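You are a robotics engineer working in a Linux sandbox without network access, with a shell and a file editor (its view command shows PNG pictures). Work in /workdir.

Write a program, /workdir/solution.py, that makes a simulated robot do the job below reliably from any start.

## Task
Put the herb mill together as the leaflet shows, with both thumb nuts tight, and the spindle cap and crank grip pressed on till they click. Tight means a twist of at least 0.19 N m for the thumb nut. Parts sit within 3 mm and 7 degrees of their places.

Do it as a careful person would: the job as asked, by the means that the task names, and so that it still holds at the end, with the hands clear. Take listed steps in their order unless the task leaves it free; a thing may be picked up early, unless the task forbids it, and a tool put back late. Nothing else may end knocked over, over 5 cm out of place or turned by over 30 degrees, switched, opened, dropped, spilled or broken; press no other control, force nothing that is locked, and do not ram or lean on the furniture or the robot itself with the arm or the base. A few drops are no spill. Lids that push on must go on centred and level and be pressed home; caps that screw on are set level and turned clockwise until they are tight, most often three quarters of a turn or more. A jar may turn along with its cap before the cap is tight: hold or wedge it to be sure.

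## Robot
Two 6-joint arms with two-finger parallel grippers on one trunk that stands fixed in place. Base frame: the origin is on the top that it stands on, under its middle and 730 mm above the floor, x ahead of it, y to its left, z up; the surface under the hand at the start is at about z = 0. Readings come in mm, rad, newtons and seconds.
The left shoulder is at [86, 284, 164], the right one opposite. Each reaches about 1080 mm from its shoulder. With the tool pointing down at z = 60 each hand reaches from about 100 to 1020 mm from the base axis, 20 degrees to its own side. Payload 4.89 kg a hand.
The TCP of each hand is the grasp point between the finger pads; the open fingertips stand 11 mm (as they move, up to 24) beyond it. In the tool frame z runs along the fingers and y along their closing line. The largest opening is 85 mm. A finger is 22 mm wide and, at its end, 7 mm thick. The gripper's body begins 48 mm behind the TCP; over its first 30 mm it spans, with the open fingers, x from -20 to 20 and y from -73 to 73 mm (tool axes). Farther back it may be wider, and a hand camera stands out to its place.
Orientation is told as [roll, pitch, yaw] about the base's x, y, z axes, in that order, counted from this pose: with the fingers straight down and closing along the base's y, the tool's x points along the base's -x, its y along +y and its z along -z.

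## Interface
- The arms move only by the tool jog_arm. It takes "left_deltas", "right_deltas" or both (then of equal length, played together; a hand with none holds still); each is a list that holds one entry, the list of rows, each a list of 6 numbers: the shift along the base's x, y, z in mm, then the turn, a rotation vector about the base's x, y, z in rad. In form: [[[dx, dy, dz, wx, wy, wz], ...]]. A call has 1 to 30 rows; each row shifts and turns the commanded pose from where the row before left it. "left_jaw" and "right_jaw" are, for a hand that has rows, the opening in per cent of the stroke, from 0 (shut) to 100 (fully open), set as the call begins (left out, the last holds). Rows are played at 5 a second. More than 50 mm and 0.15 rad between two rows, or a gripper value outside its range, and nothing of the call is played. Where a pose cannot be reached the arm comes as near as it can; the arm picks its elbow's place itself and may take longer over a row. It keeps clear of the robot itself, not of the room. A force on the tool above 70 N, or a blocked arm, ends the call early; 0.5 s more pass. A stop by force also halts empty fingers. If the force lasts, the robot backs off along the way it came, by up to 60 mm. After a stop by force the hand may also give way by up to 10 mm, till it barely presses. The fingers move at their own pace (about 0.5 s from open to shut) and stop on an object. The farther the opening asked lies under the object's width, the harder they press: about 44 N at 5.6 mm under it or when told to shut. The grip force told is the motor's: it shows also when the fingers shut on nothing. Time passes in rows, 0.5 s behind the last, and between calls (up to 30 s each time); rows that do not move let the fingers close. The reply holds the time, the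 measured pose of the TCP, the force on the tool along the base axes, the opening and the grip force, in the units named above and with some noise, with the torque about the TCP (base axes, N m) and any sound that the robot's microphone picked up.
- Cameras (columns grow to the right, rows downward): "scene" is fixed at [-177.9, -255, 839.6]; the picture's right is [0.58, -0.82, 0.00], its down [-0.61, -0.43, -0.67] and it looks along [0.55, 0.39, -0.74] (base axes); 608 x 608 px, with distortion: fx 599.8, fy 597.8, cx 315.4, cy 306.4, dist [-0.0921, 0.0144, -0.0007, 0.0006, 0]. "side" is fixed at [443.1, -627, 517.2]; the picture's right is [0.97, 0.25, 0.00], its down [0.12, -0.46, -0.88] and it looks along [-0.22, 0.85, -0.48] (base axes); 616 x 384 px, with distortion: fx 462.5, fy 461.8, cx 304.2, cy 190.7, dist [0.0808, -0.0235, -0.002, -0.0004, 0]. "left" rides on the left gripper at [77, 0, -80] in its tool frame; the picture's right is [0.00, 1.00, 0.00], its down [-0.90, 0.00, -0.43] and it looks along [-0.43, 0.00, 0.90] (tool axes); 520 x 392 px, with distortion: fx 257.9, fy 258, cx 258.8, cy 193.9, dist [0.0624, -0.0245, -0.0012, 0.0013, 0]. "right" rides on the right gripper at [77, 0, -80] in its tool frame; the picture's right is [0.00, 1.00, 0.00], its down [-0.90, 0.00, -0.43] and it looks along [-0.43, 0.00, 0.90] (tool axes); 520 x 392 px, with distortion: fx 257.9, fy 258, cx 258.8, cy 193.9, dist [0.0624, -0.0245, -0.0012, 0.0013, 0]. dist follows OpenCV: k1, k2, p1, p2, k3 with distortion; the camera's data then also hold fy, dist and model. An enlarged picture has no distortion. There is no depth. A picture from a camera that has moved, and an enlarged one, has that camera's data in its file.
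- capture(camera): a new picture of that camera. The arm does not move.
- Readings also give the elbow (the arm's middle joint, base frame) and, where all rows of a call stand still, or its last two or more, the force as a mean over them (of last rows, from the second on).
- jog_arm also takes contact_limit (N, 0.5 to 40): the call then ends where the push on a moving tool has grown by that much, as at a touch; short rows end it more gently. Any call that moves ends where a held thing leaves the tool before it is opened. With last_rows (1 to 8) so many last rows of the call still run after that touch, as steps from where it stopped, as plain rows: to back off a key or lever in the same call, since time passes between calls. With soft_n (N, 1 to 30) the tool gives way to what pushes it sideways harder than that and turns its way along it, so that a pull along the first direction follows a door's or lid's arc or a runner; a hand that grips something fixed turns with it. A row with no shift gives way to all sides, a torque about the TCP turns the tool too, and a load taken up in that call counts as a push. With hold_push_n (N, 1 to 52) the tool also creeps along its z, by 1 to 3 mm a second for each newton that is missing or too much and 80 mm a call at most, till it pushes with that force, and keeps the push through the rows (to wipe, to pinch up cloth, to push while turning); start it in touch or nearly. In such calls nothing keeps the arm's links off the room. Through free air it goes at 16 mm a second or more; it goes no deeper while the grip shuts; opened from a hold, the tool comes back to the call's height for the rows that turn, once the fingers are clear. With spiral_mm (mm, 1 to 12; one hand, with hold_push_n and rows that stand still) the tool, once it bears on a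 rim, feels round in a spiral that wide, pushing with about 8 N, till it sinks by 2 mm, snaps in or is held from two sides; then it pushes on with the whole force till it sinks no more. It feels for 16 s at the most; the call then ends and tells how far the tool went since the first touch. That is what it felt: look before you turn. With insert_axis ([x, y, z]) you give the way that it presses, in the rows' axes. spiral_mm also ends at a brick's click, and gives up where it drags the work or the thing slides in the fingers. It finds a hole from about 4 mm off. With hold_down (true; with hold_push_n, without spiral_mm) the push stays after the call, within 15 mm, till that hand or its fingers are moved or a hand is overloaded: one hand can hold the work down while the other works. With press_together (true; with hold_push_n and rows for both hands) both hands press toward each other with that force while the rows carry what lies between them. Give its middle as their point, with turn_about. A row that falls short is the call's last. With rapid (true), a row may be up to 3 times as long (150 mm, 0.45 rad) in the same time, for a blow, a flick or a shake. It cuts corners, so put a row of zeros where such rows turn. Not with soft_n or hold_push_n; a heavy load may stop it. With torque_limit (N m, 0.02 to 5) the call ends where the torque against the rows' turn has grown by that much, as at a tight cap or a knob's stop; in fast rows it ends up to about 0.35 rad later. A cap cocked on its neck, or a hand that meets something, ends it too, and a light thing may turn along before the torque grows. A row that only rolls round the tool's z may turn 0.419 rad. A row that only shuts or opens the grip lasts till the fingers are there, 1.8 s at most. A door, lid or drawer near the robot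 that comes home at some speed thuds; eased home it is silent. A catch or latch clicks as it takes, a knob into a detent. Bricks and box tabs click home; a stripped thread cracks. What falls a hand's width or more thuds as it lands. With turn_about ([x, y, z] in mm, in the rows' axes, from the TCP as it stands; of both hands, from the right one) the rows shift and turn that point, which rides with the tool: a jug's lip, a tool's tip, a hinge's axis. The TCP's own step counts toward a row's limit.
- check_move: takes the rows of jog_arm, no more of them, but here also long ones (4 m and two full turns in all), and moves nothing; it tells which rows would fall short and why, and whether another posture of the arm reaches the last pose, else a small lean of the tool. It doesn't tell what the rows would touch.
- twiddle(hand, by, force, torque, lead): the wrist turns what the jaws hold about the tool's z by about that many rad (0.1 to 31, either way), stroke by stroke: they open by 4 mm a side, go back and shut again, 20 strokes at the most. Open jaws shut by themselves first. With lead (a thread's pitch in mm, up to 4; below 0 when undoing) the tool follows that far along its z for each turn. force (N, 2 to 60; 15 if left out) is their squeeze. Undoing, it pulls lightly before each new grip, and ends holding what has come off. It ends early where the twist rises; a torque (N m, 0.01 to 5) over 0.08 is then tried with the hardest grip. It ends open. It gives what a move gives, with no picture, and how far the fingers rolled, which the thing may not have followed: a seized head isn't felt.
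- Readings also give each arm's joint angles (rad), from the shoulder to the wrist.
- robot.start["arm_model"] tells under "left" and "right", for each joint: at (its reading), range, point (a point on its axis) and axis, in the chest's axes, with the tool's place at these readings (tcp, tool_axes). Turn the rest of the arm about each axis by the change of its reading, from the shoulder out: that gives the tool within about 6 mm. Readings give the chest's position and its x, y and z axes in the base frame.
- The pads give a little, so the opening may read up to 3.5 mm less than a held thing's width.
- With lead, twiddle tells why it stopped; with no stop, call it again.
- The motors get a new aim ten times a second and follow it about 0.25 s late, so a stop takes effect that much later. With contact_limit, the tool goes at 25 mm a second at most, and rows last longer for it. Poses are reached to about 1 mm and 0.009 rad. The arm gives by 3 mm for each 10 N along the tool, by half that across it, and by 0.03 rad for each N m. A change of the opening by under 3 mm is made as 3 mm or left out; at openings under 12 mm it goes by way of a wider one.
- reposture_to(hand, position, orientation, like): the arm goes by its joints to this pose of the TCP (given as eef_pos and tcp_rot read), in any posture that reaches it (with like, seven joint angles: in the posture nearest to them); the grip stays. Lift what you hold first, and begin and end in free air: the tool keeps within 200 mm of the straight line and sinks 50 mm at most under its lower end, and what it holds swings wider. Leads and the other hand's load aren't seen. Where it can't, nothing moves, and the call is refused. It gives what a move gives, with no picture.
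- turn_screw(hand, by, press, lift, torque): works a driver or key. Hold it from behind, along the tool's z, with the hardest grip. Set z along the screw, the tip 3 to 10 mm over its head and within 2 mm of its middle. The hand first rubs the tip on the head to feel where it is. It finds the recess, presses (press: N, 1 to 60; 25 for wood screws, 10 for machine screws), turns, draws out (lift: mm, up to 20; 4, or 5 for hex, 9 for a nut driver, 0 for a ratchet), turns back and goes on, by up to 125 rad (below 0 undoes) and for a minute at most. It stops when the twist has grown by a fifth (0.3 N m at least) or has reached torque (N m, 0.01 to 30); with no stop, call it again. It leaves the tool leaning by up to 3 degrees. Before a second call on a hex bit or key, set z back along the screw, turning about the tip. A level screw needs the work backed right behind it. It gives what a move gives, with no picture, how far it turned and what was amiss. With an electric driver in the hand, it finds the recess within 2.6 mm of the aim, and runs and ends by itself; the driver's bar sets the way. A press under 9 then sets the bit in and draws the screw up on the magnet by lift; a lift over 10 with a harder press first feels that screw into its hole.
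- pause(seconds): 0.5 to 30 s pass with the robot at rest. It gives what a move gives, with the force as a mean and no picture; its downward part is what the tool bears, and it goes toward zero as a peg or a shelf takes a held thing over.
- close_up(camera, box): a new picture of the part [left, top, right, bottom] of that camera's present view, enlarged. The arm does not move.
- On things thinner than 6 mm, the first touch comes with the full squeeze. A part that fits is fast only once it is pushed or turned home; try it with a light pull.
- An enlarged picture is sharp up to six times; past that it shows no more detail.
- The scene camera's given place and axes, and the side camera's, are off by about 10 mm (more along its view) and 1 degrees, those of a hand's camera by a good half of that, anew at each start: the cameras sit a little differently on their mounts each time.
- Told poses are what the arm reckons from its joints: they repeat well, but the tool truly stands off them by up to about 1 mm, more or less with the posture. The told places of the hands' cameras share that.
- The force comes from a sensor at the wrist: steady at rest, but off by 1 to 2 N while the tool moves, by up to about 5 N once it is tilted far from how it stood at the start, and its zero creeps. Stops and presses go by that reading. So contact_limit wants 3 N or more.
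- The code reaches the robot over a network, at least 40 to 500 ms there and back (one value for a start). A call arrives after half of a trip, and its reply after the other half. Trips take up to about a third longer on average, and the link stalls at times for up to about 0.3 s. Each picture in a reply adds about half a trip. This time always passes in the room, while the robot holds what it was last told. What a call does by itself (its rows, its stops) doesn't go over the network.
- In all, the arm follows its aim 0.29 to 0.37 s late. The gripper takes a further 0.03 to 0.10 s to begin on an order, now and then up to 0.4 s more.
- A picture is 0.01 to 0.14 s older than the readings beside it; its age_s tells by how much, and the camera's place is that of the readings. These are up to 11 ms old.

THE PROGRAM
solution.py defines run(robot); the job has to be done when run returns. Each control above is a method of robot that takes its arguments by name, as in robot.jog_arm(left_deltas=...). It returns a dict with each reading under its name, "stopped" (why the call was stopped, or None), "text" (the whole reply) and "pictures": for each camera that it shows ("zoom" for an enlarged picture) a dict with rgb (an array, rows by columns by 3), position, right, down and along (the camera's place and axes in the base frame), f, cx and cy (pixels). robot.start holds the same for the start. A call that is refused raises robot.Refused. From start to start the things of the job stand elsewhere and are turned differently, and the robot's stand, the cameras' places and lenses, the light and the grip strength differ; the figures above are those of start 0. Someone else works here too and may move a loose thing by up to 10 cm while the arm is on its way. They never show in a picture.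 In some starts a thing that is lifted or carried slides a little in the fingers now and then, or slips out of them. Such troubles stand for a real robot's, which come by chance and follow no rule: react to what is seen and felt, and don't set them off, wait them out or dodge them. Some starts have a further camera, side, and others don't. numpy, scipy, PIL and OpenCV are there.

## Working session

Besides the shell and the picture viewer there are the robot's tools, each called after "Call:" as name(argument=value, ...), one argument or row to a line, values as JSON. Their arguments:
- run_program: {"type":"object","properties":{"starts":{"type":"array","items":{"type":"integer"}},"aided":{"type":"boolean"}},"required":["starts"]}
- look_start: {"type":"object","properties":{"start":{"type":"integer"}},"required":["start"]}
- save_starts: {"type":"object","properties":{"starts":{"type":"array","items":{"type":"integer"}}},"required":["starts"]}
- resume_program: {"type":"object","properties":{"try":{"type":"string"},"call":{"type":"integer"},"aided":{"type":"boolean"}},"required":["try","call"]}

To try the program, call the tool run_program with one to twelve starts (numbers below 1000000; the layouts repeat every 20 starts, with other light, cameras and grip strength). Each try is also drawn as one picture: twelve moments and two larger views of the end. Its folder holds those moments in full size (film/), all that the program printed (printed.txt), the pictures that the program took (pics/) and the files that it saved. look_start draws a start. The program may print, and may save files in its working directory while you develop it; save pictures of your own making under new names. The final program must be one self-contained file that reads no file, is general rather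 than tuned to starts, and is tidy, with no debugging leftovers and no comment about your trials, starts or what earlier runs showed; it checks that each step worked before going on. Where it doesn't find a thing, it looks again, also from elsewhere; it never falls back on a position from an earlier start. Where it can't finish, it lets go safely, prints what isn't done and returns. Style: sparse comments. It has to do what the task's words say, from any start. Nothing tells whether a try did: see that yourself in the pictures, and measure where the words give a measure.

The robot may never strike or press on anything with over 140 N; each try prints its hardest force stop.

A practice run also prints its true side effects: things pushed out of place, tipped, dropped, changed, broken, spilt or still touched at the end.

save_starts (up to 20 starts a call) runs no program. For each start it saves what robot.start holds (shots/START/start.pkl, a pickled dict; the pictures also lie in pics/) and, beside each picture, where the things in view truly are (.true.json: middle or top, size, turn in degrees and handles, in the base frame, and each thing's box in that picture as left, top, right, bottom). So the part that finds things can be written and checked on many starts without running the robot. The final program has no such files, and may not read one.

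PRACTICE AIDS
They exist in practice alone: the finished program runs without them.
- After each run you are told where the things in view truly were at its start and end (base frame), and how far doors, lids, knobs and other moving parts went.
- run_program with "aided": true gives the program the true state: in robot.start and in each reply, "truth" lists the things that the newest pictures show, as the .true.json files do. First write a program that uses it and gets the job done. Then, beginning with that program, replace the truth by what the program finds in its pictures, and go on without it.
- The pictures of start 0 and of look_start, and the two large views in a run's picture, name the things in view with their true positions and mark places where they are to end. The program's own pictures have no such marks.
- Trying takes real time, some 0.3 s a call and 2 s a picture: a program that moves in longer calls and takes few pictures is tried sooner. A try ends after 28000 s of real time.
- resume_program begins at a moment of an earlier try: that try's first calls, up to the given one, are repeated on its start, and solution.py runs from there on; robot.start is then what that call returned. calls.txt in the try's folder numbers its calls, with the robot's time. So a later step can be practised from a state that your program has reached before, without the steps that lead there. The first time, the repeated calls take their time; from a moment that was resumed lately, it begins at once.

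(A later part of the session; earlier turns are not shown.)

```bash
cd /workdir && sed -n 1,700p solution.py
```

```text
"""Assembles the herb mill. Lengths are in mm; poses are 4 x 4 matrices in the base frame."""
from contextlib import contextmanager, suppress
from functools import cached_property, partial
from itertools import islice, product
from typing import NamedTuple

import cv2
import numpy as np
from scipy.spatial.transform import Rotation

# ---------------------------------------------------------------- geometry

EX, EY, EZ = np.eye(3)
DOWN = np.diag([-1.0, 1.0, -1.0])
CORNERS = np.array([(x, y, z) for x in (-1, 1) for y in (-1, 1) for z in (-1, 1)], float)


def rot(vector):
    return Rotation.from_rotvec(vector).as_matrix()


def rotvec(matrix):
    return Rotation.from_matrix(matrix[:3, :3]).as_rotvec()


def frame(position=(0, 0, 0), matrix=np.eye(3)):
    pose = np.eye(4)
    pose[:3, :3], pose[:3, 3] = matrix, position
    return pose


def shift(x=0.0, y=0.0, z=0.0):
    return frame((x, y, z))


def turn(degrees, axis=EZ):
    return frame(matrix=rot(np.radians(degrees) * axis))


def flat(x, y, yaw=0.0, z=0.0):
    return shift(x, y, z) @ turn(yaw)


def raised(pose, height):
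    return shift(z=height) @ pose


def inv(pose):
    return frame(-pose[:3, :3].T @ pose[:3, 3], pose[:3, :3].T)


def apply(pose, points):
    return np.asarray(points, float) @ pose[:3, :3].T + pose[:3, 3]


def yaw_of(pose):
    return np.degrees(np.arctan2(pose[1, 0] - pose[0, 1], pose[0, 0] + pose[1, 1]))


def tilt_of(pose):
    return np.degrees(np.arccos(np.clip(pose[2, 2], -1, 1)))


def level(pose):
    return flat(*pose[:2, 3], yaw_of(pose), pose[2, 3])


def wrap(angle, period=360.0):
    return (angle + period / 2) % period - period / 2


def norm(vectors):
    return np.linalg.norm(vectors, axis=-1)


def unit(vectors):
    return vectors / np.maximum(norm(vectors), 1e-9)[..., None]


def spokes(count):
    angles = np.arange(count) * 2 * np.pi / count
    return np.c_[np.cos(angles), np.sin(angles), np.zeros(count)]


# ---------------------------------------------------------------- what things look like


class Shape:
    """A thing's visible edges, and the convex solids that hide edges and that the arms avoid."""

    def __init__(self, spacing=2.0):
        self.spacing = spacing
        self.points, self.tangents = np.zeros((0, 3)), np.zeros((0, 3))
        self.solids, self.cones, self.blocks, self.rims = [], [], [], []

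    def add(self, points, tangents):
        self.points = np.r_[self.points, points]
        self.tangents = np.r_[self.tangents, np.broadcast_to(tangents, points.shape)]
        return self

    def line(self, start, end, least=3):
        start, end = np.array(start, float), np.array(end, float)
        count = max(least, int(norm(end - start) / self.spacing))
        share = 0.04 + 0.92 * (np.arange(count)[:, None] + 0.5) / count
        return self.add(start + share * (end - start), unit(end - start))

    def polygon(self, corners, z):
        for start, end in zip(corners, corners[1:] + corners[:1]):
            self.line((*start, z), (*end, z))
        return self

    def rectangle(self, half_x, y0, y1, z):
        return self.polygon([(-half_x, y0), (half_x, y0), (half_x, y1), (-half_x, y1)], z)

    def circle(self, radius, z, x=0.0):
        self.rims.append((radius, z, x))
        out = spokes(max(17, int(2 * np.pi * radius / self.spacing)))
        return self.add(out * radius + (x, 0, z), np.cross(EZ, out))

    def fluted(self, radius, z, flutes, depth, phase):
        self.rims.append((radius, z, 0.0))
        out = spokes(7 * flutes)
        wave = flutes * (np.arctan2(out[:, 1:2], out[:, :1]) - np.radians(phase))
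        along = np.cross(EZ, out) - out * flutes * depth * np.sin(wave)
        return self.add(out * radius * (1 + depth * np.cos(wave)) + (0, 0, z), unit(along))

    def box(self, xs, ys, zs):
        low, high = np.sort(np.array([xs, ys, zs], float)).T
        self.solids.append((np.r_[np.eye(3), -np.eye(3)], np.r_[high, -low]))
        self.blocks.append([*(low + high) / 2, *(high - low) / 2, 0.0])
        return self

    def lathe(self, profile, x=0.0):
        """A turned body from (radius, height) pairs; its outline depends on the point of view."""
        out = spokes(20)
        for (r0, z0), (r1, z1) in zip(profile, profile[1:]):
            normals = unit(out - (r1 - r0) / (z1 - z0) * EZ)
            offsets = np.sum(normals * (out * r0 * 0.988 + (x, 0, z0)), 1)
            self.solids.append((np.r_[normals, [EZ, -EZ]], np.r_[offsets, z1 + 0.2, 0.2 - z0]))
            self.cones.append((x, r0, z0, r1, z1))
            self.blocks.append([x, 0, (z0 + z1) / 2, 0, 0, (z1 - z0) / 2, max(r0, r1)])
        return self

    def hides(self, points, eye):
        hidden = np.zeros(len(points), bool)
        for normals, offsets in self.solids:
            rate = (eye - points) @ normals.T
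            cut = (offsets - 0.35 - points @ normals.T) / np.where(rate == 0, 1e-12, rate)
            enter = np.where(rate < 0, cut, 0).max(1).clip(0)
            hidden |= enter < np.where(rate >= 0, cut, 1).min(1).clip(None, 1)
        return hidden

    def outline(self, eye):
        """Points and directions of the edges that can be seen from the eye."""
        edges = Shape(self.spacing).add(self.points, self.tangents)
        for x, r0, z0, r1, z1 in self.cones:
            dx, dy, dz = eye - (x, 0, z0)
            cosine = (r0 + (r1 - r0) / (z1 - z0) * dz) / max(np.hypot(dx, dy), 1e-6)
            if abs(cosine) < 0.85:
                for angle in np.arctan2(dy, dx) + np.array([-1, 1]) * np.arccos(cosine):
                    out = np.array([np.cos(angle), np.sin(angle), 0])
                    edges.line(out * r0 + (x, 0, z0), out * r1 + (x, 0, z1), 1)
        seen = ~self.hides(edges.points, eye)
        return edges.points[seen], edges.tangents[seen]

    def grounded(self, pose):
        """The shape so turned, with its middle over the origin and its lowest point on the table."""
        points = self.points @ pose[:3, :3].T
        middle = (points.min(0) + points.max(0)) / 2
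        return frame(-np.r_[middle[:2], points[:, 2].min()], pose[:3, :3])

    @cached_property
    def height(self):
        return max(block[2] + block[5] for block in self.blocks)

    @cached_property
    def balls(self):
        """Spheres (x, y, z, radius) that roughly fill the shape."""
        balls = []
        for *centre, hx, hy, hz, radius in self.blocks:
            half = np.array([hx + radius, hy + radius, hz])
            size = np.clip(half.min(), 3.0, 9.0)
            reach = np.maximum(half - size, 0)
            axes = [np.linspace(-r, r, int(np.ceil(r / 9)) + 1) for r in reach]
            grid = np.stack(np.meshgrid(*axes), -1).reshape(-1, 3)
            if radius:
                grid[:, :2] *= np.minimum(1, reach[0] / np.maximum(norm(grid[:, :2]), 1e-9))[:, None]
            balls.append(np.c_[grid + centre, np.full(len(grid), size)])
        return np.concatenate(balls)


STUD_X, STUD_TOP, PIN_X, PIN_TOP = 62.0, 104.0, 70.2, 19.0
BUSH_TOP, FRONT_Y, FLOOR_Z = 66.2, -44.8, 10.0
SPINDLE_LENGTH, SPINDLE_SHOULDER, SPINDLE_IN_STAND = 109.0, 88.2, 4.0
GRIP_PROFILE = [(9, 0), (13, 16), (13, 25), (11, 29), (6, 31)]
PAD_LENGTH = 37.6
LEAFLET_LEAN, LEAFLET_HALF, LEAFLET_TOP = np.radians(59.0), 216.0, 266.0


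def fingertip(opening):
    """How far the fingertips stand beyond the TCP."""
    return np.sqrt(57.0 ** 2 - (opening / 2 - 6) ** 2) - 32.8


def pads_shape(opening):
    shape, tip = Shape(1.6), fingertip(opening)
    root = tip - PAD_LENGTH
    for side in (-1, 1):
        face, inner, outer = side * (opening / 2 + np.array([0, 1.57, 6.62]))
        shape.line((-11.02, face, root), (-11.02, face, tip - 4.8)).line((-6.2, face, tip), (6.2, face, tip), 10)
        shape.line((11.02, inner, root), (11.02, inner, tip - 4.8))
        shape.line((11.02, outer, root), (11.02, outer, tip - 4.8))
        shape.line((11.02, inner, root), (11.02, outer, root), 7).line((11.02, face, root), (-11.02, face, root), 6)
        shape.line((9.42, face, tip - 1.23), (9.42, outer, tip - 1.23), 7)
    return shape


def fingers_shape(opening):
    shape, tip = Shape(), fingertip(opening)
    for side in (-1, 1):
        face = side * (opening / 2 - 0.3)
        shape.box((-11.8, 11.8), (face, face + side * 8), (tip - PAD_LENGTH, tip + 0.3))
        shape.box((-9, 9), (face, face + side * 16), (tip - PAD_LENGTH, tip - 3))
        shape.box((-19, 19), (face + side, face + side * 45), (-90, tip - PAD_LENGTH - 1))
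    return shape


def housing_shape():
    shape = Shape(4.0).rectangle(74.75, -46.75, 46.75, 66).rectangle(80, -80, 55, 0).rectangle(79.8, -79.8, 54.8, 8)
    shape.box((-80, 80), (-80, 55), (0, 8)).box((-70, 70), (-44.7, 44.7), (0, 52))
    shape.box((-75, 75), (-47, 47), (52, 66))
    shape.spacing = 2.0
    shape.circle(25.9, 66).circle(9.03, BUSH_TOP).circle(5.5, BUSH_TOP)
    for x in (-STUD_X, STUD_X):
        shape.circle(7.5, 90.1, x).lathe([(7.5, 66), (7.5, 90.1)], x).lathe([(3, 90.1), (3, STUD_TOP)], x)
    return shape


def drawer_shape():
    shape = Shape(3.0).rectangle(27.7, 0.6, 79, 31).rectangle(24.2, 3.9, 75.7, 31)
    shape.spacing = 2.0
    shape.rectangle(29.8, -7.4, 0, 38).rectangle(29.8, -7.4, 0, 0)
    for x in (-8, 8):
        shape.line((x, -25, 19), (x, -13.5, 19))
    shape.box((-27.7, 27.7), (0, 79), (0, 31)).box((-29.8, 29.8), (-7.4, 0), (0, 38))
    return shape.box((-6, 6), (-26, -7.4), (13, 25))


def spindle_shape():
    shape = Shape(3.0).lathe([(4, 0), (4, SPINDLE_SHOULDER)]).circle(4, SPINDLE_SHOULDER).circle(4, 0.5)
    shape.spacing = 0.5
    shape.rectangle(2.25, -2.25, 2.25, SPINDLE_LENGTH).rectangle(2.8, -2.8, 2.8, SPINDLE_LENGTH - 0.5)
    return shape.box((-2.8, 2.8), (-2.8, 2.8), (SPINDLE_SHOULDER, SPINDLE_LENGTH - 0.5))


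def stand_shape():
    shape = Shape(2.5).rectangle(27.3, -27.3, 27.3, 30).rectangle(27.4, -27.4, 27.4, 0).circle(4.8, 30)
    return shape.box((-27.4, 27.4), (-27.4, 27.4), (0, 30))


def hopper_shape():
    corners = [(74, -13), (74, 13), (60.2, 26.9), (-60.2, 26.9)]
    corners += [(-x, -y) for x, y in corners]
    shape = Shape(4.0).polygon(corners, 3.5).polygon(corners, 0)
    shape.box((-60, 60), (-26.9, 26.9), (0, 3.5)).box((-74, 74), (-13, 13), (0, 3.5))
    shape.spacing = 2.0
    shape.lathe([(21, 3.5), (30, 26), (30, 42)])
    for radius in (30, 26.95, 10.05, 4.65):
        shape.circle(radius, 42)
    for side in (-1, 1):
        shape.circle(4.1, 3.5, side * STUD_X)
        shape.line((side * 10, 4, 42), (side * 26, 4, 42)).line((side * 10, -4, 42), (side * 26, -4, 42))
    return shape


def crank_shape():
    bar = [(10, -6.8), (79, -6.8), (79, 6.8), (10, 6.8)]
    shape = Shape(2.5).polygon(bar, 4.8).polygon(bar, 0).box((9, 79), (-6.8, 6.8), (0, 4.8))
    shape.spacing = 1.5
    shape.circle(10.75, 11.9).circle(10.75, 0).lathe([(10.75, 0), (10.75, 11.9)]).rectangle(3.3, -3.3, 3.3, 11.9)
    return shape.lathe([(3, 4.8), (3, PIN_TOP - 1)], PIN_X).circle(2.05, PIN_TOP, PIN_X)


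def cone_shape():
    shape = Shape(1.5).lathe([(15.2, 0), (15.2, 8), (8.4, 20)])
    for radius, z in ((15.46, 0), (15.46, 8), (8.63, 20), (4.26, 20)):
        shape.fluted(radius, z, 12, 0.038, -0.66 * z)
    return shape


def leaflet_shape():
    """The card's border and ruled lines; its origin is the middle of its lower edge."""
    shape, up = Shape(7.0), np.array([np.cos(LEAFLET_LEAN), 0, np.sin(LEAFLET_LEAN)])
    for height in (0, 93, 178, 263, 300):
        shape.line(height * up - 205 * EY, height * up + 205 * EY)
    for y in (-210, -100.5, 0, 100.5, 210):
        shape.line(y * EY, y * EY + 263 * up)
    return shape


def turned(profile, rims, spacing=1.5):
    shape = Shape(spacing).lathe(profile)
    for radius, z in rims:
        shape.circle(radius, z)
    return shape


SHAPES = {
    "housing": housing_shape(),
    "drawer": drawer_shape(),
    "stand": stand_shape(),
    "packet": Shape(2.5).rectangle(21, -35, 35, 20).rectangle(21, -35, 35, 0).box((-21, 21), (-35, 35), (0, 20)),
    "mill": Shape().box((-80, 80), (-80, 55), (0, 66)).box((-85, 85), (-30, 30), (66, 173)),
    "way": Shape().box((-46, 46), (-165, -45), (0, 60)),
    "mount": Shape().lathe([(52, 0), (52, 45), (38, 46), (38, 92)]).box((-115, 72), (-28, 28), (90, 114)),
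    "spindle": spindle_shape(),
    "spring": turned([(7.4, 1), (7.4, 11)], [(7.4, 10.5), (5.4, 10.5), (7.4, 1)], 1.0),
    "cone": cone_shape(),
    "ring": turned([(25, 0), (25, 30)], [(25, 30), (19.45, 30), (25, 0)], 2.0),
    "hopper": hopper_shape(),
    "nut": turned([(7.8, 0), (7.8, 7.5), (12.3, 7.9), (12.3, 22)],
                  [(12.3, 22), (3.45, 22), (12.3, 7.9), (7.8, 0), (3.45, 0)], 1.2),
    "crank": crank_shape(),
    "cap": turned([(10, 0), (10, 12), (7, 15)], [(5.5, 0), (10, 0), (10, 12), (7, 15)], 1.2),
    "grip": turned(GRIP_PROFILE, GRIP_PROFILE[:-1]),
}
LYING = {"spring": turned([(7, 1), (7, 11)], [(7, z) for z in (0.3, 3, 6, 9, 11.7)], 1.0),
         "cone": turned([(15.6, 0), (15.6, 8), (8.6, 20)], [(15.6, 0), (8.6, 20)], 1.2),
         "grip": turned(GRIP_PROFILE, GRIP_PROFILE[::4], 1.2)}


def seen_as(kind, pose):
    """The shape that shows in pictures; some parts have other edges when they lie on their side."""
    return LYING[kind] if kind in LYING and 45 < tilt_of(pose) < 150 else SHAPES[kind]


# ---------------------------------------------------------------- fitting shapes to pictures


class View:
    """An undistorted picture, its camera's pose, and what may block its sight, the fingers first."""

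    def __init__(self, picture, pose, blockers=()):
        self.rgb, self.pose, self.blockers = picture["rgb"], pose, list(blockers)
        self.focal, self.centre = picture["f"], np.array([picture["cx"], picture["cy"]])
        self.size = np.array(self.rgb.shape[1::-1])
        self.image = cv2.GaussianBlur(self.rgb.astype(np.float32), (0, 0), 0.9)
        self.field, self.grain = edge_field(self.image)
        self.blurred = {0: self.field}

    def pixels(self, points):
        local = apply(inv(self.pose), points)
        return local[..., :2] / np.maximum(local[..., 2:], 1.0) * self.focal + self.centre

    def inside(self, pixels, border=3):
        return np.all((pixels > border) & (pixels < self.size - 1 - border), -1)

    def blocked(self, points):
        hidden = np.zeros(len(points), bool)
        for pose, shape in self.blockers:
            hidden |= shape.hides(apply(inv(pose), points), apply(inv(pose), self.pose[:3, 3]))
        return hidden

    @cached_property
    def clear(self):
        """A mask of the picture that is 0 where the fingers are."""
        pose, fingers = self.blockers[0]
        mask = np.ones(self.rgb.shape[:2], np.float32)
        for *centre, hx, hy, hz, _ in fingers.blocks:
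            corners = apply(pose, centre + CORNERS * (hx, hy, hz))
            cv2.fillConvexPoly(mask, cv2.convexHull(self.pixels(corners).astype(np.int32)), 0)
        return mask

    def edges(self, shape, pose):
        points, tangents = shape.outline(apply(inv(pose), self.pose[:3, 3]))
< truncated lines 376-397 >
    def nearest_edges(self, points, tangents, pose, reach):
        """Lines (normal, offset) of the picture's edges next to the points, and which were found."""
        pixels, along = self.trace(points, tangents, pose)
        normals = np.c_[-along[:, 1], along[:, 0]]
        steps = np.arange(-reach - 1.0, reach + 1.1, 0.5)
        profile = 0.0
        for aside in (-1.5, 0.0, 1.5):
            at = (pixels + aside * along)[:, None] + normals[:, None] * steps[:, None]
            profile += cv2.remap(self.image, at.astype(np.float32), None, cv2.INTER_LINEAR,
                                 borderMode=cv2.BORDER_REPLICATE) / 3
        slope = norm(profile[:, 2:] - profile[:, :-2])
        before, peak, after, steps = slope[:, :-2], slope[:, 1:-1], slope[:, 2:], steps[2:-2]
        merit = np.sqrt(peak) * np.exp(-(steps / reach) ** 2)
        merit *= (peak >= after) & (peak > before) & (peak > 0.8 * self.grain)
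        best = np.arange(len(points)), merit.argmax(1)
        bend = np.minimum(before[best] - 2 * peak[best] + after[best], -1e-6)
        offsets = steps[best[1]] + 0.25 * (before[best] - after[best]) / bend
        return normals, np.sum(pixels * normals, 1) + offsets, merit[best] > 0


def edge_field(image, grain=None):
    """Edge direction as a doubled angle, with a length that saturates above the picture's grain."""
    gx, gy = (cv2.Sobel(image, cv2.CV_32F, *order, scale=1 / 8) for order in ((1, 0), (0, 1)))
    xx, yy, xy = (gx * gx).sum(2), (gy * gy).sum(2), (gx * gy).sum(2)
    grain = grain or max(2.2 * float(np.sqrt(np.percentile((xx + yy)[::3, ::3], 35))), 1.5)
    return np.dstack([xx - yy, 2 * xy]) / (xx + yy + grain ** 2)[..., None], grain


def nudged(pose, sixes, axes):
    """The pose, shifted (mm) and turned (degrees) along and about the given axes by each row of six."""
    moves = np.tile(np.eye(4), (len(sixes), 1, 1))
    moves[:, :3, :3], moves[:, :3, 3] = rot(np.radians(sixes[:, 3:])), sixes[:, :3]
    return axes @ moves @ inv(axes) @ pose


def search(shape, views, guess, spans, axes):
    """Coarse-to-fine search for the best-matching poses within the spans (mm and degrees)."""
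    sights = [(view, *view.edges(shape, guess)) for view in views]
    sights = [(view, p[::1 + len(p) // 260], t[::1 + len(p) // 260]) for view, p, t in sights if len(p)]
    if not sights:
        return np.zeros((1, 6))
    probes = nudged(guess, np.r_[np.zeros((1, 6)), np.eye(6)], axes)
    traces = [view.trace(p, t, probes)[0] for view, p, t in sights]
    gain = np.max([norm(trace[1:] - trace[0]).mean(1) for trace in traces], 0) + 1e-6
    cell = 2
    while np.prod(2 * np.rint(spans * gain / cell) + 1) > 5000:
        cell *= 2
    counts = np.rint(spans * gain / cell)
    grid = np.stack(np.meshgrid(*[np.arange(-n, n + 1) for n in counts]), -1).reshape(-1, 6) * cell / gain
    around = np.stack(np.meshgrid(*[[-1, 0, 1] if span else [0] for span in spans]), -1).reshape(-1, 6)
    while True:
        poses = nudged(guess, grid, axes)
        score = sum(view.agreement(p, t, poses, 0.55 * cell if cell > 1 else 0).sum(1) for view, p, t in sights)
        best = []
        for index in np.argsort(-score)[:400]:
            if all(np.abs((grid[index] - other) * gain).max() > 1.5 * cell for other in best):
                best.append(grid[index])
                if len(best) == (3 if cell == 1 else min(24, 2500 // len(around))):
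                    break
        if cell == 1:
            return np.array(best)
        cell //= 2
        limit = spans + 2 * cell / gain
        grid = (np.array(best)[:, None] + around * cell / gain).reshape(-1, 6).clip(-limit, limit)


def refine(shape, views, guess, six, sigmas, axes):
    """Robust least squares on the nearest edges; sigmas say how far each freedom may stray."""
    free = np.flatnonzero(sigmas)
    six = six.copy()
    for reach in (3.0, 2.5, 2.0, 2.0):
        pose, sights = nudged(guess, six[None], axes)[0], []
        for view in views:
            points, tangents = view.edges(shape, pose)
            if len(points):
                normals, offsets, found = view.nearest_edges(points, tangents, pose, reach)
                sights.append((view, points[found], tangents[found], normals[found], offsets[found]))
        for _ in range(3 if sights else 0):
            poses = nudged(guess, np.r_[[six], six + 0.01 * np.eye(6)[free]], axes)
            errors = np.hstack([np.sum(view.trace(p, t, poses)[0] * n, -1) - d for view, p, t, n, d in sights])
            slopes, weights = (errors[1:] - errors[0]) / 0.01, 0.3 / (1 + (errors[0] * 3 / reach) ** 2)
            prior = sigmas[free] ** -2.0
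            six[free] -= np.linalg.solve((slopes * weights) @ slopes.T + np.diag(prior),
                                         (slopes * weights) @ errors[0] + prior * six[free])
    return nudged(guess, six[None], axes)[0]


def match(shape, views, pose):
    """How well the pictures bear out the shape at this pose: about 0 for not at all, 1 at best."""
    scores = np.concatenate([view.agreement(*view.edges(shape, pose), pose) for view in views])
    return float(scores.sum() / max(len(scores), 25))


def locate(shape, views, guess, spans, sigmas=None, axes=None):
    """The best pose near the guess, and its match."""
    spans, axes = np.array(spans, float), level(guess) if axes is None else axes
    sigmas = spans if sigmas is None else np.array(sigmas, float)
    poses = [refine(shape, views, guess, six, sigmas, axes) for six in search(shape, views, guess, spans, axes)]
    scores = [match(shape, views, pose) for pose in poses]
    return poses[int(np.argmax(scores))], max(scores)


# ---------------------------------------------------------------- the room and what the arms must avoid

UPPER_ARM, FOREARM, WRIST_OFFSET, WRIST_LINK, TOOL_LENGTH = 425.0, 392.0, 134.0, 100.0, 242.0


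class Thing:
    def __init__(self, kind, pose, known=True):
        self.kind, self.shape, self.pose = kind, SHAPES[kind], pose
        self.known = self.sighted = known
        self.strayed = self.fitted = self.fast = False

    @property
    def upright(self):
        return tilt_of(self.pose) < 20

    @property
    def middle(self):
        return apply(self.pose, (0, 0, self.shape.height / 2))

    def gaps(self, points):
        blocks = np.array(self.shape.blocks)
        out = np.abs(apply(inv(self.pose), points)[:, None] - blocks[:, :3]) - blocks[:, 3:6]
        aside = norm(np.maximum(out[..., :2], 0)) + np.minimum(out[..., :2].max(-1), 0) - blocks[:, 6]
        both = np.stack([aside, out[..., 2]], -1)
        return (norm(np.maximum(both, 0)) + np.minimum(both.max(-1), 0)).min(1)


def string(start, end, radius, count):
    """Spheres in a row; start and end may be stacks of points."""
    share = np.linspace(0, 1, count)[:, None]
    centres = np.asarray(start, float)[..., None, :] * (1 - share) + np.asarray(end, float)[..., None, :] * share
    return np.concatenate([centres, np.full((*centres.shape[:-1], 1), radius)], -1)


def gaps_between(balls, others):
    apart = np.sum(balls[..., :3] ** 2, -1)[..., None] + np.sum(others[..., :3] ** 2, -1)[..., None, :]
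    apart -= 2 * balls[..., :3] @ others[..., :3].swapaxes(-1, -2)
    return (np.sqrt(np.maximum(apart, 0)) - balls[..., 3:] - others[..., None, :, 3]).min((-1, -2))


def placed(poses, balls):
    centres = balls[:, :3] @ poses[..., :3, :3].swapaxes(-1, -2) + poses[..., None, :3, 3]
    return np.concatenate([centres, np.broadcast_to(balls[:, 3:], (*centres.shape[:-1], 1))], -1)


def lowest(balls):
    return (balls[..., 2] - balls[..., 3]).min(-1)


def hand_balls(opening):
    tip, face = fingertip(opening), opening / 2
    balls = [(0, 0, -100, 41), (0, 0, -130, 42), (79, 0, -88, 23), (52, 0, -104, 20), (-44, 0, -94, 23),
             (-44, 0, -118, 23)]
    for side in (-1, 1):
        for x in (-1, 1):
            balls += [(6 * x, side * (face + 3.3), tip - 5.5, 5), (5 * x, side * (face + 6), tip - 14, 7),
                      (5 * x, side * (face + 6), tip - 27, 8), (11 * x, side * (face + 9), tip - 45, 9),
                      (11 * x, side * (face / 2 + 11), tip / 2 - 61, 9)]
        knuckle, elbow = np.array([0, side * (face + 24), tip - 50]), np.array([0, side * 59, -66 - face / 2])
        balls += [(*knuckle, 11), (*(knuckle + elbow) / 2, 12), (*elbow, 13), (0, side * 30, -82, 20)]
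    return np.array(balls, float)


MOUNTING, POLE = Thing("mount", np.eye(4)), string((-10, 0, 130), (-270, 0, 850), 30, 28)


class Room:
    def __init__(self):
        self.left_wall, self.far_wall, self.leaflet, self.things = None, None, None, []

    def fixed_gaps(self, balls):
        """Distances of spheres from the walls, the leaflet, the neighbouring work and the trunk; least per pose."""
        centres, radii = balls[..., :3], balls[..., 3]
        x, y, z = np.moveaxis(apply(inv(self.leaflet), centres), -1, 0)
        face = np.maximum(z * np.cos(LEAFLET_LEAN) - x * np.sin(LEAFLET_LEAN) - 6, z - LEAFLET_TOP)
        beside = np.abs(y) - LEAFLET_HALF
        neighbour = ((centres - (self.far_wall - 135, self.left_wall - 865, 305)) * (-1, 1, 1)).max(-1)
        gaps = np.min([np.where((face > 0) & (beside > 0), np.hypot(face, beside), np.maximum(face, beside)), neighbour,
                       self.left_wall - centres[..., 1], self.far_wall - centres[..., 0]], 0)
        near = norm(centres - (0, 0, 80)) < 220
        gaps[near] = np.minimum(gaps[near], MOUNTING.gaps(centres[near]))
        return np.minimum((gaps - radii).min(-1), gaps_between(balls, POLE))

    def thing_gaps(self, balls, skip=()):
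        gaps = np.full(balls.shape[:-1], 100.0)
        low = balls[..., 2] - balls[..., 3] < 230
        for thing in self.things:
            near = low & (norm(balls[..., :2] - thing.pose[:2, 3]) < 160 + balls[..., 3])
            if thing.known and thing not in skip and near.any():
                gaps[near] = np.minimum(gaps[near], thing.gaps(balls[near][:, :3]) - balls[near][:, 3])
        return gaps.min(-1)

    @contextmanager
    def supposing(self, things):
        """Plans for a while as if these were the things on the table."""
        actual, self.things = self.things, things
        try:
            yield
        finally:
            self.things = actual


class Arm:
    """Closed-form kinematics; the left arm is worked as the mirror image of the right one."""

    def __init__(self, shoulder):
        self.shoulder = np.array(shoulder, float)
        self.base, self.mirror = self.shoulder[:2], np.array([1, -np.sign(shoulder[1]), 1])

    def solve(self, poses):
        """For a stack of tool poses: link spheres, slack to the limits (mm), and the unwrapped yaw."""
        tool_x, tool_z = poses[:, :3, 0] * self.mirror, poses[:, :3, 2] * self.mirror
        wrist = (poses[:, :3, 3] - self.shoulder) * self.mirror - TOOL_LENGTH * tool_z
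        radius = np.maximum(norm(wrist[:, :2]), WRIST_OFFSET)
        swing = np.arctan2(wrist[:, 1], wrist[:, 0]) - np.arcsin(WRIST_OFFSET / radius)
        out = np.c_[np.cos(swing), np.sin(swing), 0 * swing]
        side = np.cross(EZ, out)
        link = unit(np.cross(tool_z, side))
        knee = wrist - WRIST_LINK * link - WRIST_OFFSET * side
        ahead, span = np.sum(knee * out, 1), norm(knee)
        lean = np.arctan2(ahead, knee[:, 2]) - np.arccos(
            np.clip((UPPER_ARM ** 2 + span ** 2 - FOREARM ** 2) / (2 * UPPER_ARM * span), -1, 1))
        elbow = UPPER_ARM * (np.sin(lean)[:, None] * out + np.cos(lean)[:, None] * EZ)
        roll = np.arctan2(np.sum(np.cross(tool_x, link) * tool_z, 1), -np.sum(tool_x * link, 1))
        origin = 0 * wrist
        links = np.concatenate([
            string(origin - 130 * EZ, origin, 66, 4), string(60 * side, 150 * side, 66, 3),
            string(138 * side + 0.15 * elbow, 138 * side + elbow, 52, 9),
            string(elbow + 150 * side, elbow + 10 * side, 64, 4),
            string(elbow + 7 * side, knee + 7 * side, 44, 10), string(knee - 18 * side, knee + 134 * side, 50, 4),
            string(wrist - 120 * link, wrist, 46, 3), string(wrist - 25 * tool_z, wrist + 75 * tool_z, 48, 3)], 1)
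        slack = np.min([radius - 165, 805 - span, span - 158, 500 * (2.95 - np.abs(roll)), 500 * (lean + 1.5),
                        300 * (norm(np.cross(tool_z, side)) - 0.35), gaps_between(links[:, -6:], links[:, :14])], 0)
        links[..., :3] = links[..., :3] * self.mirror + self.shoulder
        return links, slack, np.degrees(swing - roll) * self.mirror[1]


def tool_pose(position, yaw, pitch=0.0):
    """Fingers down; a positive pitch leans the hand away from its camera's side."""
    return frame(position) @ turn(yaw) @ turn(pitch, EY) @ frame(matrix=DOWN)


# ---------------------------------------------------------------- moving a hand and looking with it

FLIP = frame(matrix=DOWN)
PICTURE, STROKE, PALM = np.array([520.0, 392.0]), 85.0, 48.0
CRUISE, RISES = 55.0, (0, 14, 30, 55, 80, 110, 145, 190)
STANCES = [(0, 0), (20, 0), (35, 0), (0, 0.25), (20, 0.25), (0, 0.5), (45, -0.25), (55, -0.5)]  # pitch, slant
HUBS = list(product((230, 330, 430), range(-300, 301, 100), (130, 240)))


class Failed(Exception):
    """A step did not work."""


class NoWay(Failed):
    """The arm cannot get there."""


class Lost(Exception):
    """A thing was looked for everywhere, in vain."""


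def told_pose(picture):
    axes = np.c_[picture["right"], picture["down"], picture["along"]]
    return frame(picture["position"], Rotation.from_matrix(axes).as_matrix())


def rows_between(poses):
    return [np.r_[b[:3, 3] - a[:3, 3], rotvec(b @ inv(a))].tolist() for a, b in zip(poses, poses[1:])]


def around(shape, pose, margin):
    """Points that enclose the shape at the pose, with a margin."""
    points = apply(pose, shape.points[::3])
    return (points[:, None] + margin * np.r_[np.eye(3), -np.eye(3)]).reshape(-1, 3)


class Hand:
    def __init__(self, robot, side, room):
        self.robot, self.side, self.room, self.other = robot, side, room, None
        self.arm = Arm(np.add(robot.start["arm_model"][side]["point"][0], robot.start["chest position"]))
        self.lens = robot.start["pictures"][side]
        self.load, self.grasp, self.grip, self.snapped = None, None, None, False
        self.read(robot.start)
        self.aim, self.rests = self.pose, 3
        self.mount = self.nominal_mount = inv(self.pose) @ told_pose(self.lens)

    def read(self, reply):
        self.reply = reply
        self.pose = frame(reply[self.side + "_eef_pos"],
                          Rotation.from_euler("xyz", reply[self.side + "_tcp_rot"]).as_matrix() @ DOWN)
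        self.opening = float(np.clip(reply[self.side + "_gripper_width"], 0, STROKE))
        self.twist = reply[self.side + "_moment"][2]
        self.snapped |= "snap" in reply["text"]
        if self.load:
            self.load.pose = self.pose @ self.grasp

    @property
    def yaw(self):
        return yaw_of(self.aim @ FLIP)
```

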